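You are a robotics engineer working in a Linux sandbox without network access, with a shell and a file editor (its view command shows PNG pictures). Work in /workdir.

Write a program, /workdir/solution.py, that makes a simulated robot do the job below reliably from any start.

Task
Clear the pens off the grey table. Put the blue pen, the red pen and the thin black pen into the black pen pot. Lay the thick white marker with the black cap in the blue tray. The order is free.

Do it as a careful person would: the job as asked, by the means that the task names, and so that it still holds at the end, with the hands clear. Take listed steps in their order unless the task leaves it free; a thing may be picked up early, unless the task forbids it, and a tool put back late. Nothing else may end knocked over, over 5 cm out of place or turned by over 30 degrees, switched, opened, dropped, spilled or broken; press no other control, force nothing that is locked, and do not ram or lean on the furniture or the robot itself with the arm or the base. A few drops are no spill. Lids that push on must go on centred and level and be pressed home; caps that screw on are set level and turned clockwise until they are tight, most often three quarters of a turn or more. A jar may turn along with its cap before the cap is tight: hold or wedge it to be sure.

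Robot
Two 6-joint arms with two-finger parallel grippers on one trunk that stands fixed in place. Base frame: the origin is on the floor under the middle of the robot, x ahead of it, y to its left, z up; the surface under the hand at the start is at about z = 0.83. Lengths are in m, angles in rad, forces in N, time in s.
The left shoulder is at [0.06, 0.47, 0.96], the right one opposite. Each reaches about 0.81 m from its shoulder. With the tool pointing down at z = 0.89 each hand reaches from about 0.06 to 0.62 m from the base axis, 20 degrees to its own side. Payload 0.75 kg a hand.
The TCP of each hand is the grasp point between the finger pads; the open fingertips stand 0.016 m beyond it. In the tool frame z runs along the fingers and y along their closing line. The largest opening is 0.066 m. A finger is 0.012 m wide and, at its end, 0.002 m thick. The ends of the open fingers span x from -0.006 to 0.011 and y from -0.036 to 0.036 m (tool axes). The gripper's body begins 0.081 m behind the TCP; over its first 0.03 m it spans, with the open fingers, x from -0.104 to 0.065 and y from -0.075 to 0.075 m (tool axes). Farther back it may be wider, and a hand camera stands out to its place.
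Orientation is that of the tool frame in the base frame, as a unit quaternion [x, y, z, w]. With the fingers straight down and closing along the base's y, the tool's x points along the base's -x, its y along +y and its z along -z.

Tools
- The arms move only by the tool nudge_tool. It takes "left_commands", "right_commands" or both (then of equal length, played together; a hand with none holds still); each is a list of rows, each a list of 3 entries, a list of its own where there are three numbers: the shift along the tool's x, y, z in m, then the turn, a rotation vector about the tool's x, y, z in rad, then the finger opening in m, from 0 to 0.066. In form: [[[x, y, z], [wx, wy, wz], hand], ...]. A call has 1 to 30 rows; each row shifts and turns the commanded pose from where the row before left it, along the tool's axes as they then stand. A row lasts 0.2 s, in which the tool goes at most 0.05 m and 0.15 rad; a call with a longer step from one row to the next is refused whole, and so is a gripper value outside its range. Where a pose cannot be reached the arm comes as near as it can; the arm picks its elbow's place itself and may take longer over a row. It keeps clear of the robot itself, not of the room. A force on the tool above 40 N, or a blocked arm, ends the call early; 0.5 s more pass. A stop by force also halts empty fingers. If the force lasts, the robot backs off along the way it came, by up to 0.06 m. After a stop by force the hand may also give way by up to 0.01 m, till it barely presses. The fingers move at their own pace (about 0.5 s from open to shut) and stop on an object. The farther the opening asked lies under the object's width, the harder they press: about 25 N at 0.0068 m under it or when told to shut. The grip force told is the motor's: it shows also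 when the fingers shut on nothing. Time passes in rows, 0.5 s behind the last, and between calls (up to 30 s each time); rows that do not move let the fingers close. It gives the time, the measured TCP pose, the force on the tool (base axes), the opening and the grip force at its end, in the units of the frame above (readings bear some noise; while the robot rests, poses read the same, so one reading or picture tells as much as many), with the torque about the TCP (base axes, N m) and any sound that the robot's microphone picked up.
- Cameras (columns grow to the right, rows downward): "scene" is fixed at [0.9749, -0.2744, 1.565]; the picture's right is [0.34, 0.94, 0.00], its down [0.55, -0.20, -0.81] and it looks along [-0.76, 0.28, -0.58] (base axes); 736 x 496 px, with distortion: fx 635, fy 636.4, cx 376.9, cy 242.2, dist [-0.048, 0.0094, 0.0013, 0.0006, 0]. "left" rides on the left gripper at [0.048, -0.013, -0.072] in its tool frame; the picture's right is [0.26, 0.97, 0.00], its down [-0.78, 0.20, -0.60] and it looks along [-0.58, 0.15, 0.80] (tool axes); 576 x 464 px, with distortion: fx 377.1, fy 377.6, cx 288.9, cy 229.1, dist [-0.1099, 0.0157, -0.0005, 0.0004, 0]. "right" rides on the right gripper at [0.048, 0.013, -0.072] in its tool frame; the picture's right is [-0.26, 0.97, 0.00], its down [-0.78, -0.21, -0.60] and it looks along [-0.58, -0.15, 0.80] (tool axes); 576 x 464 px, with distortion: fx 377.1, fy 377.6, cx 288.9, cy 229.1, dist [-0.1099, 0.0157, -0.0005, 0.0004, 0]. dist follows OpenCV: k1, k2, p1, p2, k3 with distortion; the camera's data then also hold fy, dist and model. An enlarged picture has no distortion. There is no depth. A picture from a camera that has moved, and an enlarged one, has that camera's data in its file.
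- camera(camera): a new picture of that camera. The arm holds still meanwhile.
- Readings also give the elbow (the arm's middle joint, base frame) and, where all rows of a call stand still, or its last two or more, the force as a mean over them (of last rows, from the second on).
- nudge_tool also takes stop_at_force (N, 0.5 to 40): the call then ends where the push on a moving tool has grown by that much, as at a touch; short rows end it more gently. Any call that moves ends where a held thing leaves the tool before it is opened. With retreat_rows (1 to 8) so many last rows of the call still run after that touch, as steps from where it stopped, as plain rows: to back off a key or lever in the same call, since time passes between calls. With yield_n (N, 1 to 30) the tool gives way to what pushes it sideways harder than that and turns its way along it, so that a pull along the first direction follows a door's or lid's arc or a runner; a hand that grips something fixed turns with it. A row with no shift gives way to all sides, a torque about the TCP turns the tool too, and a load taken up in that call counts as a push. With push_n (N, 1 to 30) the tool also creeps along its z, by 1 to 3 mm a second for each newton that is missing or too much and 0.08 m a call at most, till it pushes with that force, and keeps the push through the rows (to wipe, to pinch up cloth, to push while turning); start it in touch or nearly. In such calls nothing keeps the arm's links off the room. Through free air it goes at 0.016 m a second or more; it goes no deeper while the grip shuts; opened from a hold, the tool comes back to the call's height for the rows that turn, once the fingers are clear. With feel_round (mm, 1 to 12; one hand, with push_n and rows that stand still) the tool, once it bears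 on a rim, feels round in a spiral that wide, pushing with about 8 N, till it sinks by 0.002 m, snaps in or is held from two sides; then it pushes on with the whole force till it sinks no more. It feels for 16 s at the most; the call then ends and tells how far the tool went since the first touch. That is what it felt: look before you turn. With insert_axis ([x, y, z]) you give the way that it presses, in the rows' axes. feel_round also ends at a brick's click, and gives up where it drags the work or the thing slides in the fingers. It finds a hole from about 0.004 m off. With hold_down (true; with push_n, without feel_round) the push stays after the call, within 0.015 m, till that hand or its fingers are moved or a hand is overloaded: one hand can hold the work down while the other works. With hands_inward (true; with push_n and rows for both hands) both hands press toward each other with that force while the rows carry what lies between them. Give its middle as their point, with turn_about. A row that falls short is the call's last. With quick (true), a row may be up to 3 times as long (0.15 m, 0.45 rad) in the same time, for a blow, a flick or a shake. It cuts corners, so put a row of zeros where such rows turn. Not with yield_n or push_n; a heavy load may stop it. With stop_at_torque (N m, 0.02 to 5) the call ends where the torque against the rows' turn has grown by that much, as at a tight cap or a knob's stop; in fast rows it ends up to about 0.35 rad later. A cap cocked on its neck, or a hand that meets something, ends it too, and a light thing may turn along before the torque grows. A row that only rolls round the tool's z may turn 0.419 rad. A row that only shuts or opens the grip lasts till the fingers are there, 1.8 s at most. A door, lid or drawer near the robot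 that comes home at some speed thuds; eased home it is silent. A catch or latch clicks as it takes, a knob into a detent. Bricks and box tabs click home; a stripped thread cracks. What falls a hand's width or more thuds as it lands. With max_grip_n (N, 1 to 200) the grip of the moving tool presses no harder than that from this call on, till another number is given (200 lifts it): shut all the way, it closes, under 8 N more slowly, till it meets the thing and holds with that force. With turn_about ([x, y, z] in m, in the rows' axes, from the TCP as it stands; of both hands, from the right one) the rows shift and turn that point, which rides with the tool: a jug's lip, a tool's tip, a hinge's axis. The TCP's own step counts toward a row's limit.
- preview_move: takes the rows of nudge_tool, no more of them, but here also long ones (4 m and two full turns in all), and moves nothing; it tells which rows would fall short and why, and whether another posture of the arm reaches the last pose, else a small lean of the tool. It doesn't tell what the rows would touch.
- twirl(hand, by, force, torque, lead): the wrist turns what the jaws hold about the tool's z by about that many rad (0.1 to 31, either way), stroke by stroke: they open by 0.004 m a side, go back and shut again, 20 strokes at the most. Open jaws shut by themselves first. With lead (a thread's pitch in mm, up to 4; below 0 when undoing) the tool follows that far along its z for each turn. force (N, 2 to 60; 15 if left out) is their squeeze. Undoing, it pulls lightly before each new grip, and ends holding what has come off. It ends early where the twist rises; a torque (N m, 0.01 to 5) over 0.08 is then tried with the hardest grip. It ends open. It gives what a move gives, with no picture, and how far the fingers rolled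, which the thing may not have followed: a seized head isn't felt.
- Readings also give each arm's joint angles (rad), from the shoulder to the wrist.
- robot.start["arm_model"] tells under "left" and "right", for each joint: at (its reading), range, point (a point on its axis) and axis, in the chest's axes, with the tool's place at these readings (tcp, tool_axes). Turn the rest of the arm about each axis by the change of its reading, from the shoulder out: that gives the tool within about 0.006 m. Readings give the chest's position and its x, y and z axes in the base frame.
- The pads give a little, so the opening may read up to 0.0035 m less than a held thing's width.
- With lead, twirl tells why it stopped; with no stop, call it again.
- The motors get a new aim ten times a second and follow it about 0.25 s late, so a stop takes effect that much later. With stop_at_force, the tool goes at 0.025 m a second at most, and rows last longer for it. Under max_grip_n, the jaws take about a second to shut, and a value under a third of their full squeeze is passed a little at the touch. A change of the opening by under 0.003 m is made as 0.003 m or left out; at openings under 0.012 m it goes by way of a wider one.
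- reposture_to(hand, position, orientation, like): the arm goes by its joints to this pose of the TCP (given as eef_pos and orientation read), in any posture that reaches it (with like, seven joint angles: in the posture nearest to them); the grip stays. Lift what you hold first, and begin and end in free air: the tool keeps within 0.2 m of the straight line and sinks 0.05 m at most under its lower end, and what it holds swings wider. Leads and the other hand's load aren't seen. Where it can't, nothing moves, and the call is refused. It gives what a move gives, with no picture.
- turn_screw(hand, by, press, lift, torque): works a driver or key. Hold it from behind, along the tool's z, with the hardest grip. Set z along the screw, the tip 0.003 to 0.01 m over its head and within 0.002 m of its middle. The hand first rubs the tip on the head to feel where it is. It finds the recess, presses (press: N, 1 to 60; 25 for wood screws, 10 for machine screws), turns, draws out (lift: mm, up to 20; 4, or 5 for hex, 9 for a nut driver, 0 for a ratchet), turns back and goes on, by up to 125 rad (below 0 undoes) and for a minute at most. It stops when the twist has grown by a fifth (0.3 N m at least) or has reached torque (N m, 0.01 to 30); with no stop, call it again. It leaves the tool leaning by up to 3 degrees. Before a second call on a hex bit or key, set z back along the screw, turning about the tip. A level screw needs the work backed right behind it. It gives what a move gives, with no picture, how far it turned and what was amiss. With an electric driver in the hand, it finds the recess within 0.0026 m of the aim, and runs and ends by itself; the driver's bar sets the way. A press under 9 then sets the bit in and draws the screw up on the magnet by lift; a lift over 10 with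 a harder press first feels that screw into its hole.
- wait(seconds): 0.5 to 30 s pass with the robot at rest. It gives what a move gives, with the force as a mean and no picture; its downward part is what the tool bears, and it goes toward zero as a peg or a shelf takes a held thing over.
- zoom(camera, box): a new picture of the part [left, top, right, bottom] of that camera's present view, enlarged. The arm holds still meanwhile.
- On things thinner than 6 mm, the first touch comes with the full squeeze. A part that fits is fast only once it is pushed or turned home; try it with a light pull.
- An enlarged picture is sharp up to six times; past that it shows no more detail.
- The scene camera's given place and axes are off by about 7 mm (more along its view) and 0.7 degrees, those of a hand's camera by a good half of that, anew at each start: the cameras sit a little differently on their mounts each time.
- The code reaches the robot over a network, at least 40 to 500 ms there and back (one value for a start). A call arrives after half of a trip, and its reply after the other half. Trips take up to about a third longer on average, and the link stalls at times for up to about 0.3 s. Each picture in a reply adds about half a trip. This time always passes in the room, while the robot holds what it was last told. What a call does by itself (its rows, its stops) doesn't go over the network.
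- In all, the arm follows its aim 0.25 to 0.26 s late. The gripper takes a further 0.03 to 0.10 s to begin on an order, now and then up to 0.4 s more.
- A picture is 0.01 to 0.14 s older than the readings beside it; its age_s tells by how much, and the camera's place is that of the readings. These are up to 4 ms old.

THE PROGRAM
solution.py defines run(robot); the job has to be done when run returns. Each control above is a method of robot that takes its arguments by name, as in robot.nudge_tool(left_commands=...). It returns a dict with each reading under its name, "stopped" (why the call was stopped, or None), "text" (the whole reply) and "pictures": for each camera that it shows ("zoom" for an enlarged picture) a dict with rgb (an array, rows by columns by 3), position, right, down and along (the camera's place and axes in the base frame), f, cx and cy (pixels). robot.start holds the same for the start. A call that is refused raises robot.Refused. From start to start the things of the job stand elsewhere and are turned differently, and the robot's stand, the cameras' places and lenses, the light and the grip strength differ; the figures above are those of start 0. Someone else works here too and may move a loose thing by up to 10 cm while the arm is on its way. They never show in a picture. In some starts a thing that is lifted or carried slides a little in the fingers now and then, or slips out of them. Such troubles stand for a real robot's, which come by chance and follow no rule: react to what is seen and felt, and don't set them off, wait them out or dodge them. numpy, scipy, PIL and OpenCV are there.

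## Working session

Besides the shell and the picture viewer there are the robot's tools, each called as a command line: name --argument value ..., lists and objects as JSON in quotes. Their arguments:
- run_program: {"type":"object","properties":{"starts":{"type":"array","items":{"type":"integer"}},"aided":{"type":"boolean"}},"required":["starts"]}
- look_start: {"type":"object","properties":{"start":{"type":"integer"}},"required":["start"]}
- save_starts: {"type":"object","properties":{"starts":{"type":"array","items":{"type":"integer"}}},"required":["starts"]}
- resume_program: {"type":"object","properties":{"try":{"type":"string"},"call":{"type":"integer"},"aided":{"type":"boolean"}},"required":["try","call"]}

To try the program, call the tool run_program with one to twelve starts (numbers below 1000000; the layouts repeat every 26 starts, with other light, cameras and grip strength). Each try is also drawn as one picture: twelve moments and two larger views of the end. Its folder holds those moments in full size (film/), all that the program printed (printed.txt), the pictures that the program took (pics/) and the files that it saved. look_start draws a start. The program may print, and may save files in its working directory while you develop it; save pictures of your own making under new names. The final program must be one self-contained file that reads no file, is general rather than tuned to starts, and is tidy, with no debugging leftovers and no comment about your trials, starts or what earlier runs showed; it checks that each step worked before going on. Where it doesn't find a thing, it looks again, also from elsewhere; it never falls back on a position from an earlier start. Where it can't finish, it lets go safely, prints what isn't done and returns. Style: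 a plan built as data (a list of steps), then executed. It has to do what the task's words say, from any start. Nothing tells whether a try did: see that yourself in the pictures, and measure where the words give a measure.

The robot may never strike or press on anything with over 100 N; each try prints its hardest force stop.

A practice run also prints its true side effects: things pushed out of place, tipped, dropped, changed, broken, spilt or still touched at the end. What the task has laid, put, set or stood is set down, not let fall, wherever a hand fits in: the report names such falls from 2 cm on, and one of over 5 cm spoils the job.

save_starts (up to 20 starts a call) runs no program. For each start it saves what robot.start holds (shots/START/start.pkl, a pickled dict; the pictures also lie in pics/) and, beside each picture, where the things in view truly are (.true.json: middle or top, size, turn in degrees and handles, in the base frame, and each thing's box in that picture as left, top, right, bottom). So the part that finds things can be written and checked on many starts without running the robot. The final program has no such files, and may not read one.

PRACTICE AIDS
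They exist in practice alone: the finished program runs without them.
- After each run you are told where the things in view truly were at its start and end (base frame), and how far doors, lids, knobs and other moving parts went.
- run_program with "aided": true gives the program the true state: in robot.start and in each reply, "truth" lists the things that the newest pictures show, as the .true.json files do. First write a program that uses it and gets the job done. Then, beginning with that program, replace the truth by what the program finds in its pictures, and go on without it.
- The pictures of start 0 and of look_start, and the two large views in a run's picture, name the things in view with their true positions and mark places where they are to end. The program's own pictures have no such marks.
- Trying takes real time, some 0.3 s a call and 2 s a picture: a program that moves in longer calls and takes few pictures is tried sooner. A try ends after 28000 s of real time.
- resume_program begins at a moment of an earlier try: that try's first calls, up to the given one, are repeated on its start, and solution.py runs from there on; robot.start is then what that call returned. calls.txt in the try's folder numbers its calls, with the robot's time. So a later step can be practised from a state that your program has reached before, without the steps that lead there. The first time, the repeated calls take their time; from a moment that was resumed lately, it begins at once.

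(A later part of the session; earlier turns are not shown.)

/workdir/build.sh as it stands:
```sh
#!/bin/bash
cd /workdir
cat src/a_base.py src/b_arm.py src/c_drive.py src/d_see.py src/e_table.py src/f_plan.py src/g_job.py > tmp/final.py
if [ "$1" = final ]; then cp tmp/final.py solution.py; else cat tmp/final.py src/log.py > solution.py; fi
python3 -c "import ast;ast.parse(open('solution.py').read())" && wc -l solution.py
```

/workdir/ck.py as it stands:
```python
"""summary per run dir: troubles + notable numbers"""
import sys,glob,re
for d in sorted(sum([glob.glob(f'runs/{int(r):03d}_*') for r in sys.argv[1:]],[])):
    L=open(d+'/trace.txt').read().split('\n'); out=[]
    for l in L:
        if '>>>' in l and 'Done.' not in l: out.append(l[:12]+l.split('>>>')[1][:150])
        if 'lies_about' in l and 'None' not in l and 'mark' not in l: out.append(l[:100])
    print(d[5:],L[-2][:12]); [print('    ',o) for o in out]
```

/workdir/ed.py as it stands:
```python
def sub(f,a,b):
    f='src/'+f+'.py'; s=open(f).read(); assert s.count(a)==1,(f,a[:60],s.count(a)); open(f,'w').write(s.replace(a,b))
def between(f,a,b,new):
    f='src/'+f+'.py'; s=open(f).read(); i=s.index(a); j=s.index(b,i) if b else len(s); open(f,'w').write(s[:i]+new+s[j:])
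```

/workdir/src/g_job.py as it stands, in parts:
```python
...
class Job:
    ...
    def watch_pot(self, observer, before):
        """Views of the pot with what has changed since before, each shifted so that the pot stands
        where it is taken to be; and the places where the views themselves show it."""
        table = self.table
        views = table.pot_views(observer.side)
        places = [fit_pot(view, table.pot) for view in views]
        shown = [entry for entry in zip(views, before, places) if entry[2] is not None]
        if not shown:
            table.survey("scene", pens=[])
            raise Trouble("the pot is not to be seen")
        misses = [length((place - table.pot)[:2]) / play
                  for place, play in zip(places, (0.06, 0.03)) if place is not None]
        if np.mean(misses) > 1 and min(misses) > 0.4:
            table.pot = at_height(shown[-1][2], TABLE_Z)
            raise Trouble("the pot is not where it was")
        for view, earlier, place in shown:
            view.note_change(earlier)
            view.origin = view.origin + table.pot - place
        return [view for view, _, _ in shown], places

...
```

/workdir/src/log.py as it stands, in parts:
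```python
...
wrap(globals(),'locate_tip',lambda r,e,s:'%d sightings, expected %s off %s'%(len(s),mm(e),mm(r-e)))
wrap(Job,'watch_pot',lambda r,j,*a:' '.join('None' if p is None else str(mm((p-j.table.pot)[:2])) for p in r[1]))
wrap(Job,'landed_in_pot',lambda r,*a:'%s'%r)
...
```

run_program --starts '[118,119,120,121,122,123,124,125,126,127,128,129]' --aided true

```text
start 118: the program ran to its end; ended at 330 s after 231 calls; force stops 0; side effects: none; picture: runs/021_start118/film.png
truly, at the start (base frame, m): pen middle [0.466, 0.249, 0.835], turned -91.0 degrees; pen pot middle [0.293, 0.062, 0.878], turned -180.0 degrees; pen middle [0.374, 0.208, 0.835], turned 88.0 degrees; pen middle [0.44, -0.154, 0.835], turned 139.0 degrees; marker pen middle [0.304, -0.077, 0.839], turned -88.0 degrees; blue tray top [0.36, -0.435, 0.832], turned 41.0 degrees; blue tray middle [0.36, -0.435, 0.841], turned 41.0 degrees; blank pink-grip toothbrush middle [0.622, 0.071, 0.843], turned 0.0 degrees; blank toothbrush middle [0.622, 0.147, 0.843], turned -1.0 degrees; blank green-grip toothbrush middle [0.627, 0.109, 0.843], turned 0.0 degrees; grey tray middle [0.625, 0.09, 0.841], turned -90.0 degrees; blank orange-grip toothbrush middle [0.625, 0.033, 0.843], turned -1.0 degrees
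truly, at the end (base frame, m): pen middle [0.294, 0.073, 0.894], turned -168.0 degrees; pen pot middle [0.29, 0.058, 0.878], turned -179.0 degrees; pen middle [0.302, 0.049, 0.894], turned 22.0 degrees; pen middle [0.298, 0.06, 0.892], turned 17.0 degrees; marker pen middle [0.356, -0.439, 0.843], turned -49.0 degrees; blue tray top [0.36, -0.435, 0.832], turned 41.0 degrees; blue tray middle [0.36, -0.435, 0.841], turned 41.0 degrees; sponge middle [0.57, -0.54, 0.846]; hex key middle [0.575, -0.63, 0.832], turned -10.0 degrees; belt switch middle [0.59, -0.735, 0.9], turned to 0.0 degrees (shut 0.0, open 60.0)
truly, parts that move: belt switch turns from 0 (shut) to 60 (open) degrees: 0 at the start, 0 to 0 on the way, 0 at the end; belt speed dial turns from 0 (shut) to 120 (open) degrees: 0 at the start, 0 to 0 on the way, 0 at the end
Done.
calls 232 time 329.4

start 119: the program ran to its end; ended at 367 s after 277 calls; force stops 0; side effects: none; picture: runs/021_start119/film.png
truly, at the start (base frame, m): pen middle [0.223, 0.085, 0.835], turned 108.0 degrees; pen pot middle [0.353, -0.168, 0.878], turned -169.0 degrees; pen middle [0.386, 0.238, 0.835], turned -87.0 degrees; pen middle [0.243, -0.117, 0.835], turned 88.0 degrees; marker pen middle [0.28, -0.21, 0.839], turned -90.0 degrees; blue tray top [0.459, -0.361, 0.832], turned -53.0 degrees; blue tray middle [0.459, -0.361, 0.841], turned -53.0 degrees; blank pink-grip toothbrush middle [0.572, 0.021, 0.843], turned 0.0 degrees; blank green-grip toothbrush middle [0.577, 0.059, 0.843], turned 0.0 degrees; blank toothbrush middle [0.572, 0.097, 0.843], turned -1.0 degrees; blank orange-grip toothbrush middle [0.575, -0.017, 0.843], turned -1.0 degrees; grey tray middle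 [0.575, 0.04, 0.841], turned -90.0 degrees
truly, at the end (base frame, m): pen middle [0.353, -0.155, 0.892], turned -165.0 degrees; pen pot middle [0.348, -0.167, 0.878], turned -176.0 degrees; pen middle [0.334, -0.16, 0.896], turned -54.0 degrees; pen middle [0.361, -0.175, 0.894], turned -148.0 degrees; marker pen middle [0.459, -0.354, 0.843], turned -139.0 degrees; blue tray top [0.458, -0.361, 0.832], turned -53.0 degrees; blue tray middle [0.458, -0.361, 0.841], turned -53.0 degrees; sponge middle [0.52, -0.59, 0.846]; hex key middle [0.525, -0.68, 0.832], turned -10.0 degrees; belt switch middle [0.54, -0.785, 0.9], turned to 0.0 degrees (shut 0.0, open 60.0)
truly, parts that move: belt switch turns from 0 (shut) to 60 (open) degrees: 0 at the start, 0 to 0 on the way, 0 at the end
Could not put the black pen into the pen pot: the left arm was halted: stopped in row 4 (left hand): the held thing left the tool; the commanded pose is now the measured one.
Could not put the black pen into the pen pot: the left arm was halted: stopped in row 4 (left hand): the held thing left the tool; the commanded pose is now the measured one.
Done.
calls 278 time 366.5

start 120: the program ran to its end; ended at 343 s after 262 calls; force stops 0; side effects: none; picture: runs/021_start120/film.png
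truly, at the start (base frame, m): pen middle [0.318, 0.312, 0.835], turned -27.0 degrees; pen pot middle [0.316, 0.064, 0.878], turned -70.0 degrees; pen middle [0.415, 0.261, 0.835], turned -91.0 degrees; pen middle [0.435, -0.149, 0.835], turned -173.0 degrees; marker pen middle [0.374, -0.066, 0.839], turned -134.0 degrees; blue tray top [0.463, -0.316, 0.832], turned 88.0 degrees; blue tray middle [0.463, -0.316, 0.841], turned 88.0 degrees; blank toothbrush middle [0.622, 0.147, 0.843], turned -1.0 degrees; blank pink-grip toothbrush middle [0.622, 0.071, 0.843], turned 0.0 degrees
truly, at the end (base frame, m): pen middle [0.315, 0.084, 0.895], turned -154.0 degrees; pen pot middle [0.316, 0.064, 0.878], turned -70.0 degrees; pen middle [0.327, 0.064, 0.892], turned -136.0 degrees; pen middle [0.317, 0.07, 0.896], turned 31.0 degrees; marker pen middle [0.456, -0.317, 0.842], turned 168.0 degrees; blue tray top [0.461, -0.317, 0.832], turned 89.0 degrees; blue tray middle [0.461, -0.317, 0.841], turned 89.0 degrees; sponge middle [0.57, -0.54, 0.846]; hex key middle [0.575, -0.63, 0.832], turned -10.0 degrees; belt switch middle [0.59, -0.735, 0.9], turned to 0.0 degrees (shut 0.0, open 60.0)
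truly, parts that move: belt switch turns from 0 (shut) to 60 (open) degrees: 0 at the start, 0 to 0 on the way, 0 at the end
Could not lay the marker in the blue tray: the marker is no longer in front of the fingers.
Could not put the red pen into the pen pot: the right arm was halted: stopped in row 4 (right hand): the held thing left the tool; the commanded pose is now the measured one.
Done.
calls 263 time 343.0

start 121: the program ran to its end; ended at 376 s after 258 calls; force stops 0; side effects: none; picture: runs/021_start121/film.png
truly, at the start (base frame, m): pen middle [0.26, 0.139, 0.835], turned 119.0 degrees; pen pot middle [0.406, 0.029, 0.878], turned -171.0 degrees; pen middle [0.431, 0.266, 0.835], turned -162.0 degrees; pen middle [0.233, -0.155, 0.835], turned -93.0 degrees; marker pen middle [0.369, -0.172, 0.839], turned -80.0 degrees; blue tray top [0.341, -0.398, 0.832], turned 6.0 degrees; blue tray middle [0.341, -0.398, 0.841], turned 6.0 degrees; blank pink-grip toothbrush middle [0.572, 0.071, 0.843], turned 0.0 degrees; blank toothbrush middle [0.572, 0.147, 0.843], turned -1.0 degrees; blank green-grip toothbrush middle [0.577, 0.109, 0.843], turned 0.0 degrees; grey tray middle [0.575, 0.09, 0.841], turned -90.0 degrees; blank orange-grip toothbrush middle [0.575, 0.033, 0.843], turned -1.0 degrees
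truly, at the end (base frame, m): pen middle [0.412, 0.022, 0.893], turned -9.0 degrees; pen pot middle [0.405, 0.03, 0.878], turned -172.0 degrees; pen middle [0.424, 0.011, 0.903], turned -41.0 degrees; pen middle [0.414, 0.038, 0.893], turned 172.0 degrees; marker pen middle [0.339, -0.393, 0.843], turned 99.0 degrees; blue tray top [0.341, -0.398, 0.832], turned 6.0 degrees; blue tray middle [0.341, -0.398, 0.841], turned 6.0 degrees; sponge middle [0.52, -0.54, 0.846]; hex key middle [0.525, -0.63, 0.832], turned -10.0 degrees; belt switch middle [0.54, -0.735, 0.9], turned to 0.0 degrees (shut 0.0, open 60.0)
truly, parts that move: belt switch turns from 0 (shut) to 60 (open) degrees: 0 at the start, 0 to 0 on the way, 0 at the end
Could not put the blue pen into the pen pot: the right arm was halted: stopped in row 4 (right hand): the held thing left the tool; the commanded pose is now the measured one.
Done.
calls 259 time 375.6

start 122: the program ran to its end; ended at 328 s after 233 calls; force stops 0; side effects: none; picture: runs/021_start122/film.png
truly, at the start (base frame, m): pen middle [0.447, 0.344, 0.835], turned 150.0 degrees; pen pot middle [0.444, 0.047, 0.878], turned 29.0 degrees; pen middle [0.516, 0.247, 0.835], turned 5.0 degrees; pen middle [0.445, -0.112, 0.835], turned -82.0 degrees; marker pen middle [0.38, -0.096, 0.839], turned 87.0 degrees; blue tray top [0.488, -0.311, 0.832], turned -103.0 degrees; blue tray middle [0.488, -0.311, 0.841], turned -103.0 degrees
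truly, at the end (base frame, m): pen middle [0.445, 0.056, 0.894], turned 24.0 degrees; pen pot middle [0.443, 0.042, 0.878], turned 28.0 degrees; pen middle [0.453, 0.043, 0.894], turned 133.0 degrees; pen middle [0.437, 0.032, 0.894], turned -170.0 degrees; marker pen middle [0.489, -0.308, 0.843], turned -16.0 degrees; blue tray top [0.488, -0.311, 0.832], turned -103.0 degrees; blue tray middle [0.488, -0.311, 0.841], turned -103.0 degrees
Done.
calls 234 time 328.2

start 123: the program ran to its end; ended at 412 s after 236 calls; force stops 0; side effects: none; picture: runs/021_start123/film.png
truly, at the start (base frame, m): pen middle [0.303, 0.203, 0.835], turned -85.0 degrees; pen pot middle [0.303, 0.003, 0.878], turned 178.0 degrees; pen middle [0.415, 0.161, 0.835], turned -69.0 degrees; pen middle [0.501, -0.194, 0.835], turned 138.0 degrees; marker pen middle [0.422, -0.054, 0.839], turned -88.0 degrees; blue tray top [0.363, -0.402, 0.832], turned 52.0 degrees; blue tray middle [0.363, -0.402, 0.841], turned 52.0 degrees; blank pink-grip toothbrush middle [0.622, 0.071, 0.843], turned 0.0 degrees; blank orange-grip toothbrush middle [0.625, 0.033, 0.843], turned -1.0 degrees; blank green-grip toothbrush middle [0.627, 0.109, 0.843], turned 0.0 degrees; grey tray middle [0.625, 0.09, 0.841], turned -90.0 degrees; blank toothbrush middle [0.622, 0.147, 0.843], turned -1.0 degrees
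truly, at the end (base frame, m): pen middle [0.31, 0.014, 0.893], turned -179.0 degrees; pen pot middle [0.302, 0.003, 0.878], turned 178.0 degrees; pen middle [0.311, -0.004, 0.892], turned -172.0 degrees; pen middle [0.306, 0.005, 0.894], turned -176.0 degrees; marker pen middle [0.369, -0.409, 0.843], turned -40.0 degrees; blue tray top [0.363, -0.402, 0.832], turned 52.0 degrees; blue tray middle [0.363, -0.402, 0.841], turned 52.0 degrees; sponge middle [0.57, -0.54, 0.846]; hex key middle [0.575, -0.63, 0.832], turned -10.0 degrees
truly, parts that move: belt switch turns from 0 (shut) to 60 (open) degrees: 0 at the start, 0 to 0 on the way, 0 at the end
Could not put the red pen into the pen pot: the red pen is no longer in front of the fingers.
Done.
calls 237 time 411.3

start 124: the program ran to its end; ended at 448 s after 251 calls; force stops 0; side effects: none; picture: runs/021_start124/film.png
truly, at the start (base frame, m): pen middle [0.343, 0.372, 0.835], turned 50.0 degrees; pen pot middle [0.492, 0.065, 0.878], turned -146.0 degrees; pen middle [0.486, 0.319, 0.835], turned -85.0 degrees; pen middle [0.503, -0.082, 0.835], turned 177.0 degrees; marker pen middle [0.299, -0.043, 0.839], turned 169.0 degrees; blue tray top [0.393, -0.319, 0.832], turned 80.0 degrees; blue tray middle [0.393, -0.319, 0.841], turned 80.0 degrees; blank pink-grip toothbrush middle [0.622, 0.221, 0.843], turned 0.0 degrees; blank orange-grip toothbrush middle [0.625, 0.183, 0.843], turned -1.0 degrees; grey tray middle [0.625, 0.24, 0.841], turned -90.0 degrees; blank green-grip toothbrush middle [0.627, 0.259, 0.843], turned 0.0 degrees; blank toothbrush middle [0.622, 0.297, 0.843], turned -1.0 degrees
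truly, at the end (base frame, m): pen middle [0.49, 0.05, 0.898], turned 118.0 degrees; pen pot middle [0.48, 0.062, 0.878], turned -139.0 degrees; pen middle [0.473, 0.049, 0.894], turned 126.0 degrees; pen middle [0.47, 0.062, 0.893], turned -140.0 degrees; marker pen middle [0.391, -0.319, 0.843], turned 172.0 degrees; blue tray top [0.393, -0.319, 0.832], turned 80.0 degrees
truly, parts that move: belt switch turns from 0 (shut) to 60 (open) degrees: 0 at the start, 0 to 0 on the way, 0 at the end; belt speed dial turns from 0 (shut) to 120 (open) degrees: 0 at the start, 0 to 0 on the way, 0 at the end; lamp switch turns from 0 (shut) to 60 (open) degrees: 60 at the start, 60 to 60 on the way, 60 at the end; belt stop button slides from 0 (shut) to 7 (open) mm: 0 at the start, 0 to 0 on the way, 0 at the end
Could not put the red pen into the pen pot: the red pen is no longer in front of the fingers.
Beginning again with the red pen: the pen has swung round between the fingers.
Done.
calls 252 time 447.7

start 125: the program ran to its end; ended at 310 s after 249 calls; force stops 0; side effects: none; picture: runs/021_start125/film.png
truly, at the start (base frame, m): pen middle [0.251, 0.324, 0.835], turned -174.0 degrees; pen pot middle [0.447, -0.024, 0.878], turned -162.0 degrees; pen middle [0.38, 0.246, 0.835], turned 63.0 degrees; pen middle [0.331, 0.027, 0.835], turned 61.0 degrees; marker pen middle [0.319, -0.127, 0.839], turned 88.0 degrees; blue tray top [0.412, -0.301, 0.832], turned 88.0 degrees; sponge middle [0.52, -0.49, 0.846]; blue tray middle [0.412, -0.301, 0.841], turned 88.0 degrees; hex key middle [0.525, -0.58, 0.832], turned -10.0 degrees; belt switch middle [0.54, -0.685, 0.9], turned to 0.0 degrees (shut 0.0, open 60.0); blank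 toothbrush middle [0.572, 0.197, 0.843], turned -1.0 degrees; blank pink-grip toothbrush middle [0.572, 0.121, 0.843], turned 0.0 degrees; blank green-grip toothbrush middle [0.577, 0.159, 0.843], turned 0.0 degrees; belt speed dial middle [0.54, -0.75, 0.9], turned to 0.0 degrees (shut 0.0, open 120.0); grey tray middle [0.575, 0.14, 0.841], turned -90.0 degrees; blank orange-grip toothbrush middle [0.575, 0.083, 0.843], turned -1.0 degrees
truly, at the end (base frame, m): pen middle [0.452, -0.038, 0.894], turned -17.0 degrees; pen pot middle [0.448, -0.025, 0.878], turned -163.0 degrees; pen middle [0.443, -0.02, 0.892], turned -35.0 degrees; pen middle [0.452, -0.011, 0.893], turned -170.0 degrees; marker pen middle [0.41, -0.315, 0.843], turned -2.0 degrees; blue tray top [0.412, -0.301, 0.832], turned 88.0 degrees; sponge middle [0.52, -0.49, 0.846]; blue tray middle [0.412, -0.301, 0.841], turned 88.0 degrees; belt switch middle [0.54, -0.685, 0.9], turned to 0.0 degrees (shut 0.0, open 60.0); hex key middle [0.525, -0.58, 0.832], turned -10.0 degrees
truly, parts that move: belt switch turns from 0 (shut) to 60 (open) degrees: 0 at the start, 0 to 0 on the way, 0 at the end; belt speed dial turns from 0 (shut) to 120 (open) degrees: 0 at the start, 0 to 0 on the way, 0 at the end; lamp switch turns from 0 (shut) to 60 (open) degrees: 60 at the start, 60 to 60 on the way, 60 at the end
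Done.
calls 250 time 309.5

start 126: the program ran to its end; ended at 290 s after 230 calls; force stops 0; side effects: none; picture: runs/021_start126/film.png
truly, at the start (base frame, m): pen middle [0.255, 0.081, 0.835], turned 55.0 degrees; pen pot middle [0.414, -0.118, 0.878], turned 170.0 degrees; pen middle [0.388, 0.082, 0.835], turned 36.0 degrees; pen middle [0.469, -0.256, 0.835], turned -58.0 degrees; marker pen middle [0.265, -0.267, 0.839], turned -50.0 degrees; blue tray top [0.281, -0.49, 0.832], turned -4.0 degrees; blue tray middle [0.281, -0.49, 0.841], turned -4.0 degrees; sponge middle [0.52, -0.59, 0.846]
truly, at the end (base frame, m): pen middle [0.414, -0.103, 0.893], turned -150.0 degrees; pen pot middle [0.413, -0.118, 0.878], turned 170.0 degrees; pen middle [0.418, -0.132, 0.894], turned 168.0 degrees; pen middle [0.427, -0.119, 0.894], turned 46.0 degrees; marker pen middle [0.281, -0.479, 0.843], turned 92.0 degrees; blue tray top [0.28, -0.49, 0.832], turned -3.0 degrees; blue tray middle [0.28, -0.49, 0.841], turned -3.0 degrees; sponge middle [0.52, -0.59, 0.846]; hex key middle [0.525, -0.68, 0.832], turned -10.0 degrees; belt switch middle [0.54, -0.785, 0.9], turned to 0.0 degrees (shut 0.0, open 60.0)
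truly, parts that move: belt switch turns from 0 (shut) to 60 (open) degrees: 0 at the start, 0 to 0 on the way, 0 at the end
Done.
calls 231 time 290.1

start 127: the program ran to its end; ended at 332 s after 242 calls; force stops 0; side effects: none; picture: runs/021_start127/film.png
truly, at the start (base frame, m): pen middle [0.332, 0.317, 0.835], turned -96.0 degrees; pen pot middle [0.328, 0.101, 0.878], turned -16.0 degrees; pen middle [0.389, 0.292, 0.835], turned 108.0 degrees; pen middle [0.418, -0.102, 0.835], turned -9.0 degrees; marker pen middle [0.265, -0.007, 0.839], turned 149.0 degrees; blue tray top [0.326, -0.322, 0.832], turned 0.0 degrees; blue tray middle [0.326, -0.322, 0.841], turned 0.0 degrees; blank orange-grip toothbrush middle [0.575, 0.133, 0.843], turned -1.0 degrees; blank pink-grip toothbrush middle [0.572, 0.171, 0.843], turned 0.0 degrees; grey tray middle [0.575, 0.19, 0.841], turned -90.0 degrees; blank green-grip toothbrush middle [0.577, 0.209, 0.843], turned 0.0 degrees; blank toothbrush middle [0.572, 0.247, 0.843], turned -1.0 degrees
truly, at the end (base frame, m): pen middle [0.334, 0.113, 0.893], turned -173.0 degrees; pen pot middle [0.328, 0.101, 0.878], turned -16.0 degrees; pen middle [0.338, 0.088, 0.895], turned 10.0 degrees; pen middle [0.335, 0.1, 0.892], turned -172.0 degrees; marker pen middle [0.345, -0.301, 0.843], turned 96.0 degrees; blue tray top [0.326, -0.322, 0.832], turned 0.0 degrees; blue tray middle [0.326, -0.322, 0.841], turned 0.0 degrees; belt switch middle [0.54, -0.635, 0.9], turned to 0.0 degrees (shut 0.0, open 60.0); sponge middle [0.52, -0.44, 0.846]; hex key middle [0.525, -0.53, 0.832], turned -10.0 degrees; belt speed dial middle [0.54, -0.7, 0.9], turned to 0.0 degrees (shut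 0.0, open 120.0); lamp switch middle [0.54, -0.765, 0.9], turned to 60.0 degrees (shut 0.0, open 60.0)
truly, parts that move: belt switch turns from 0 (shut) to 60 (open) degrees: 0 at the start, 0 to 0 on the way, 0 at the end; belt speed dial turns from 0 (shut) to 120 (open) degrees: 0 at the start, 0 to 0 on the way, 0 at the end; lamp switch turns from 0 (shut) to 60 (open) degrees: 60 at the start, 60 to 60 on the way, 60 at the end
Could not put the red pen into the pen pot: the right arm was halted: stopped in row 4 (right hand): the held thing left the tool; the commanded pose is now the measured one.
Done.
calls 243 time 331.9

start 128: the program ran to its end; ended at 473 s after 309 calls; force stops 0; side effects: none; picture: runs/021_start128/film.png
truly, at the start (base frame, m): pen middle [0.292, 0.333, 0.835], turned -69.0 degrees; pen pot middle [0.398, 0.029, 0.878], turned 18.0 degrees; pen middle [0.302, 0.14, 0.835], turned 156.0 degrees; pen middle [0.503, -0.145, 0.835], turned 6.0 degrees; marker pen middle [0.29, 0.013, 0.839], turned -102.0 degrees; blue tray top [0.352, -0.332, 0.832], turned -66.0 degrees; blue tray middle [0.352, -0.332, 0.841], turned -66.0 degrees; blank pink-grip toothbrush middle [0.622, 0.121, 0.843], turned 0.0 degrees
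truly, at the end (base frame, m): pen middle [0.415, 0.034, 0.902], turned 22.0 degrees; pen pot middle [0.393, 0.026, 0.878], turned 22.0 degrees; pen middle [0.399, 0.023, 0.892], turned 174.0 degrees; pen middle [0.393, 0.01, 0.893], turned 31.0 degrees; marker pen middle [0.34, -0.339, 0.843], turned -151.0 degrees; blue tray top [0.351, -0.333, 0.832], turned -66.0 degrees; blue tray middle [0.351, -0.333, 0.841], turned -66.0 degrees; sponge middle [0.57, -0.49, 0.846]; belt switch middle [0.59, -0.685, 0.9], turned to 0.0 degrees (shut 0.0, open 60.0); hex key middle [0.575, -0.58, 0.832], turned -10.0 degrees
truly, parts that move: belt switch turns from 0 (shut) to 60 (open) degrees: 0 at the start, 0 to 0 on the way, 0 at the end; belt speed dial turns from 0 (shut) to 120 (open) degrees: 0 at the start, 0 to 0 on the way, 0 at the end
Could not put the black pen into the pen pot: the left arm was halted: stopped in row 7 (left hand): the held thing left the tool; the commanded pose is now the measured one.
Done.
calls 310 time 472.0

start 129: the program ran to its end; ended at 363 s after 254 calls; force stops 0; side effects: none; picture: runs/021_start129/film.png
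truly, at the start (base frame, m): pen middle [0.297, 0.11, 0.835], turned -48.0 degrees; pen pot middle [0.292, -0.042, 0.878], turned 132.0 degrees; pen middle [0.389, 0.19, 0.835], turned 102.0 degrees; pen middle [0.436, -0.159, 0.835], turned 99.0 degrees; marker pen middle [0.293, -0.206, 0.839], turned 115.0 degrees; blue tray top [0.367, -0.429, 0.832], turned 60.0 degrees; blue tray middle [0.367, -0.429, 0.841], turned 60.0 degrees; blank pink-grip toothbrush middle [0.622, 0.021, 0.843], turned 0.0 degrees; blank toothbrush middle [0.622, 0.097, 0.843], turned -1.0 degrees; blank green-grip toothbrush middle [0.627, 0.059, 0.843], turned 0.0 degrees; grey tray middle [0.625, 0.04, 0.841], turned -90.0 degrees; blank orange-grip toothbrush middle [0.625, -0.017, 0.843], turned -1.0 degrees
truly, at the end (base frame, m): pen middle [0.303, -0.049, 0.893], turned -152.0 degrees; pen pot middle [0.29, -0.042, 0.878], turned 133.0 degrees; pen middle [0.292, -0.056, 0.9], turned -30.0 degrees; pen middle [0.294, -0.029, 0.893], turned -168.0 degrees; marker pen middle [0.359, -0.445, 0.842], turned -34.0 degrees; blue tray top [0.367, -0.43, 0.832], turned 60.0 degrees; blue tray middle [0.367, -0.43, 0.841], turned 60.0 degrees; sponge middle [0.57, -0.59, 0.846]
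truly, parts that move: belt switch turns from 0 (shut) to 60 (open) degrees: 0 at the start, 0 to 0 on the way, 0 at the end
Could not lay the marker in the blue tray: the marker is no longer in front of the fingers.
Beginning again with the red pen: something is in the way under the hand.
Done.
calls 255 time 361.2
```

```bash
cd /workdir && python3 ck.py 21 && cat sl.py && grep -h watch_pot runs/021*/trace.txt | cut -c13- | sed 's/watch_pot//' | tr '\n' ';' | cut -c1-3000
```

```text
021_start118 [231 329.4] 
021_start119 [277 366.5] 
     [179 236.7]  Could not put the black pen into the pen pot: the left arm was halted: stopped in row 4 (left hand): the held thing left the tool; the commanded pose
     [210 276.6]  Could not put the black pen into the pen pot: the left arm was halted: stopped in row 4 (left hand): the held thing left the tool; the commanded pose
021_start120 [262 343.0] 
     [  9  27.7]  Could not lay the marker in the blue tray: the marker is no longer in front of the fingers.
     [ 88 131.5]  Could not put the red pen into the pen pot: the right arm was halted: stopped in row 4 (right hand): the held thing left the tool; the commanded pose
021_start121 [258 375.6] 
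     [ 69 107.4]  Could not put the blue pen into the pen pot: the right arm was halted: stopped in row 4 (right hand): the held thing left the tool; the commanded pos
021_start122 [233 328.2] 
021_start123 [236 411.3] 
     [174 304.8]  Could not put the red pen into the pen pot: the red pen is no longer in front of the fingers.
021_start124 [251 447.7] 
     [ 54 109.6]  Could not put the red pen into the pen pot: the red pen is no longer in front of the fingers.
     [204 374.6]  Beginning again with the red pen: the pen has swung round between the fingers.
021_start125 [249 309.5] 
021_start126 [230 290.1] 
021_start127 [242 331.9] 
     [177 241.1]  Could not put the red pen into the pen pot: the right arm was halted: stopped in row 4 (right hand): the held thing left the tool; the commanded pose
021_start128 [309 472.0] 
     [247 370.9]  Could not put the black pen into the pen pot: the left arm was halted: stopped in row 7 (left hand): the held thing left the tool; the commanded pose
021_start129 [254 361.2] 
     [  9  29.0]  Could not lay the marker in the blue tray: the marker is no longer in front of the fingers.
     [112 172.8]  Beginning again with the red pen: something is in the way under the hand.
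import glob,pickle,numpy as np,sys
mm=lambda x:np.round(np.array(x)*1000).astype(int).tolist()
tot=0;n=0;carry=0
for d in sorted(glob.glob('runs/*/log.pkl')):
    if int(d[5:8])<int(sys.argv[1]): continue
    L=pickle.load(open(d,'rb'))
    if not isinstance(L[0],dict) or 'tag' not in L[0]: continue
    n+=1
    t0=None
    for i,e in enumerate(L):
        s=e['state']
        for h in('left','right'):
            w=s[h+'_width']; pw=L[i-1]['state'][h+'_width'] if i else 1
            if e['tag'].endswith('take') and pw>0.018 and 0.005<w<0.0175 and e['name']=='nudge_tool': t0=s['time_s']; hh=h; w0=w; tot+=1
        if 'left the tool' in e['text']:
            nxt=next((x for x in L[i:] if x['truth'] and x['kw'].get('camera')=='scene'),None)
            print(d[5:-8],i,e['tag'].split('/')[-2:],'t since grip %.1f'%(s['time_s']-t0),'w0 %.1f'%(w0*1000),mm(s[hh+'_eef_pos']),[mm(x['centre']) for x in nxt['truth'] if x['name'] in('pen','marker pen') and 'centre' in x] if nxt else '')
print(n,'runs',tot,'grips')
 [12, 9] [4, -3]; [12, 8] [4, -4]; [4, 10] [-3, -4]; [4, 5] [-4, -5]; [-14, -4] [-3, -3]; [-16, -4] [-5, -6]; [-11, -11] [-4, -5]; [-11, -10] [-5, -10]; [-11, -13] [-2, -6]; [-11, -13] [-2, -4]; [13, 9] [-2, -7]; [9, 12] [-7, -2]; [11, 3] [-5, 1]; [10, 3] [-2, 1]; [8, 1] [-2, 0]; [7, 4] [-1, 0]; [-7, 5] [0, 0]; [-6, 6] [0, 0]; [8, 15] [-4, 0]; [9, 15] [-5, 0]; [23, 20] [-6, 0]; [22, 23] [-4, 0]; [16, 23] [-5, 0]; [17, 23] [-5, -1]; [20, -22] [-5, -5]; [19, -23] [-5, -5]; [18, 12] [-7, 0]; [16, 11] [-7, 0]; [12, 6] [-4, 1]; [10, 3] [-3, -3]; [17, -20] [4, -1]; [16, -20] [3, 0]; [18, -18] [4, -1]; [18, -19] [-9, 1]; [-20, 0] [0, 2]; [-19, 0] [-1, 2]; [3, -8] [1, 0]; [3, -7] [1, -1]; [-2, 3] [2, -2]; [-2, 3] [2, 0]; [2, 10] [2, 4]; [2, 10] [2, -1]; [-9, 7] [-10, -3]; [-14,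 8] [1, 1]; [-16, 1] [1, 0]; [33, -21] [2, 1]; [33, -20] [2, 1]; [16, -33] [2, 1]; [17, -32] [3, 0]; [-37, -13] [-23, -6]; [-37, -14] [-23, -6]; [-9, -7] [-6, 0]; [-9, -6] [-8, 0]; [-16, -8] [-7, -1]; [-16, -12] [-8, -1]; [-39, 50] [-3, 2]; [-37, 54] [-4, 2]; [-34, 33] [-4, 2]; [-34, 37] [-5, 2]; [-20, 34] [-3, 1]; [-21, 34] [-3, 2]; [16, -16] [5, -2]; [15, -17] [3, -2]; [-5, 34] [3, 0]; [-6, 30] [3, 1]; [4, 36] [11, 1]; [-2, 38] [6, -1]; [22, -12] [-9, 4]; [22, -11] [3, 4]; [-4, -7] [0, 1]; [-4, -7] [5, 1]; [-5, -6] [2, 1]; None [-6, -1]; None [-3, 0];
```

```bash
cd /workdir && cat tl.py lg.py; python3 sl.py 21
```

```text
# timeline of a slice of a log: tl.py RUN START from to
import sys,numpy as np
from lg import log
L=log(sys.argv[1],sys.argv[2]); a,b=int(sys.argv[3]),int(sys.argv[4])
mm=lambda x:np.round(np.array(x)*1000).astype(int).tolist()
for i in range(a,min(b+1,len(L))):
    e=L[i]; s=e['state']; h=sys.argv[5] if len(sys.argv)>5 else min(('left','right'),key=lambda h:s[h+'_eef_pos'][2])
    t=''
    if e['pictures'] and e['truth']: t=' '.join('%s%s%.0f'%(x['name'][:5],mm(x['centre']),x.get('yaw',0) or 0) for x in e['truth'] if x['name'] in('pen','pen pot','marker pen') and 'centre' in x)
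    print(i,'%.1f'%s['time_s'],e['name'][:5],e['kw'].get('camera',''),'/'.join(e['tag'].split('/')[-2:]),h[0],mm(s[h+'_eef_pos']),'w%.1f'%(s[h+'_width']*1000),'F',[round(f) for f in s[h+'_wrist_force']],t)
import pickle,cv2,numpy as np,glob
def log(run,start="*"):
    L=pickle.load(open(glob.glob(f'runs/{int(run):03d}_start{start}/log.pkl')[0],'rb'))
    return L
def pic(e,c=None):
    c=c or next(iter(e['pictures'])); p=dict(e['pictures'][c]); p['rgb']=cv2.imdecode(p['rgb'],1); return p
def show(run,idx,cols=4,w=380,start="*"):
    from sheet import sheet
    L=log(run,start); ims=[]
    for i in idx:
        im=pic(L[i])['rgb'][:,:,::-1].copy(); cv2.putText(im,f"{i} {L[i]['tag']}",(5,22),0,.8,(0,255,255),2); ims.append(im)
    sheet(ims,'tmp/s.png',cols,w)
021_start119 179 ['pot_pen', 'take'] t since grip 2.0 w0 11.2 [387, 299, 928] [[356, -157, 892], [383, 259, 835], [362, -173, 893], [459, -354, 843]]
021_start119 210 ['pot_pen', 'take'] t since grip 2.1 w0 7.7 [387, 199, 920] [[356, -157, 892], [389, 239, 836], [362, -173, 893], [459, -354, 843]]
021_start120 88 ['pot_pen', 'take'] t since grip 1.9 w0 8.4 [374, -167, 919] [[318, 312, 835], [321, 69, 892], [417, -156, 835], [322, -19, 838]]
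021_start121 69 ['pot_pen', 'take'] t since grip 2.1 w0 8.7 [281, 94, 912] [[262, 129, 836], [431, 266, 835], [233, -155, 835], [339, -393, 843]]
021_start127 177 ['pot_pen', 'take'] t since grip 1.9 w0 11.0 [340, -117, 911] [[335, 107, 892], [338, 89, 894], [400, -112, 835], [345, -301, 843]]
021_start128 244 ['stand_in_pot', 'travel'] t since grip 5.9 w0 7.6 [336, 154, 1082] [[417, 33, 901], [387, 103, 836], [394, 14, 893], [340, -339, 843]]
12 runs 54 grips
```

```bash
cd /workdir && grep -v "text:" runs/021_start124/trace.txt | sed -n '/^\[19[0-9]/,$p' | cut -c1-170 | head -50; grep -v "text:" runs/021_start129/trace.txt | awk -F'[][ ]+' '$2>=88 && $2<=135' | cut -c1-170; python3 tl.py 21 129 98 114
```

```text
[190 351.1] feel_down dz 2.7 lag 11.9 F [-7.7, -5.9, 11.2]
[194 354.5] track red  [463, -148, 832] -180 0.79 moved [1, 0, 0] reach 40 aside -3 below 3
[195 356.6] set_fingers 0 -> 8.1 F [-2.3, -3.8, 0.3]
[204 374.6] watch_pot [2, 10] [2, 4]
[204 374.6] fit_hanging_pen tip [511, 76, 999] swing 15 match 1.02
[204 374.6] fit_hanging_pen tip [516, 86, 999] swing 16 match 1.02
[204 374.6] >>> Beginning again with the red pen: the pen has swung round between the fingers.
[213 390.3] watch_pot [2, 10] [2, -1]
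[213 390.3] fit_hanging_pen tip [492, 65, 1002] swing 3 match 0.83
[213 390.3] fit_hanging_pen tip [491, 63, 1010] swing 0 match 0.74
[213 390.3] locate_tip 2 sightings, expected [483, 60, 1000] off [8, 5, -1]
[232 415.5] feel_down dz -5.2 lag 23.6 F [1.2, 2.7, 9.0]
[241 423.3] let_go at [463, 45, 934] [-0.1, -0.7, 0.3] pot [497, 69, 826]
[242 426.2] set_fingers 26 -> 26.2 F [2.7, 5.6, 1.4]
[248 439.7] watch_pot [-9, 7] [-10, -3]
[248 439.7] leaning_pen_score 0.96
[248 439.7] leaning_pen_score 0.85
[249 439.7] lies_about None False
[251 447.7] survey scene | mark [393, -321, 839] 171 0.89 | pot [485, 64, 829] tray [395, -320] edge 252
[251 447.7] lies_about mark [393, -321, 839] 171 0.89 False
[251 447.7] >>> Done.
[251 447.7] end
[ 89 142.9] track red  [424, -170, 829] 104 0.70 moved [0, 0, 2] reach 42 aside -3 below -4
[ 90 144.4] set_fingers 0 -> 10.9 F [-4.5, -2.7, -0.1]
[ 99 158.7] watch_pot [-4, -7] [0, 1]
[ 99 158.7] fit_hanging_pen tip [275, -78, 985] swing -8 match 0.82
[ 99 158.7] fit_hanging_pen tip [303, -75, 969] swing 4 match 1.02
[ 99 158.7] locate_tip 2 sightings, expected [287, -56, 975] off [-6, -17, -6]
[112 172.8] >>> Beginning again with the red pen: something is in the way under the hand.
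[122 188.6] watch_pot [-4, -7] [5, 1]
[122 188.6] fit_hanging_pen tip [285, -61, 996] swing 6 match 0.64
[122 188.6] fit_hanging_pen tip [297, -74, 972] swing -1 match 1.01
[122 188.6] locate_tip 2 sightings, expected [289, -57, 976] off [2, -15, -7]
[133 201.0] feel_down dz 18.7 lag 17.4 F [1.0, 4.8, 13.7]
98 158.7 camer left stand_in_pot/watch_pot r [291, -53, 1092] w10.9 F [5, 20, 6] pen[299, -42, 892]177 pen p[292, -42, 878]132 pen[389, 190, 835]102 pen[296, -61, 1020]-169 marke[350, -236, 838]112
99 158.7 zoom scene stand_in_pot/watch_pot r [291, -53, 1092] w10.9 F [5, 20, 6] pen[299, -42, 892]177 pen p[292, -42, 878]132 pen[389, 190, 835]102 pen[296, -61, 1020]-169 marke[350, -236, 838]112
100 160.7 nudge  deliver/stand_in_pot r [295, -37, 1101] w10.9 F [-3, -18, -9] 
101 161.9 nudge  stand_in_pot/lower_pen r [296, -30, 1079] w10.9 F [-1, 5, 7] 
102 163.2 nudge  stand_in_pot/lower_pen r [296, -33, 1053] w10.9 F [1, 5, 7] 
103 164.2 nudge  stand_in_pot/lower_pen r [292, -32, 1039] w10.9 F [1, 4, 7] 
104 165.3 nudge  stand_in_pot/lower_pen r [290, -31, 1024] w10.9 F [0, 3, 6] 
105 166.3 nudge  stand_in_pot/lower_pen r [289, -32, 1008] w10.9 F [0, 4, 6] 
106 167.4 nudge  stand_in_pot/lower_pen r [288, -32, 994] w10.9 F [1, 4, 6] 
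107 168.5 nudge  stand_in_pot/lower_pen r [286, -32, 979] w10.9 F [1, 4, 6] 
108 169.3 nudge  stand_in_pot/lower_pen r [287, -31, 974] w10.5 F [1, 5, 11] 
109 170.2 nudge  lower_pen/feel_down r [288, -30, 974] w10.5 F [0, 4, 13] 
110 171.1 nudge  lower_pen/feel_down r [288, -30, 974] w10.5 F [1, 2, 13] 
111 171.9 nudge  lower_pen/feel_down r [289, -29, 973] w10.2 F [1, 7, 14] 
112 172.8 nudge  lower_pen/feel_down r [291, -29, 973] w10.2 F [3, 7, 17] 
113 174.4 nudge  deliver/clear_hands r [285, -30, 1080] w8.7 F [1, -3, -8] 
114 179.1 nudge  park/travel r [285, -30, 1083] w8.7 F [1, 3, -5] 
```

```bash
cd /workdir && python3 - <<'E'
from ed import *
sub('g_job','zip(places, (0.06, 0.03))','zip(places, (0.08, 0.03))')
sub('g_job','min(misses) > 0.4','min(misses) > 0.3')
E
./build.sh; df -h /workdir | tail -1; du -sh runs
```

```text
1624 solution.py
/dev/vda        252G  8.1G   74G  10% /
4.5G	runs
```

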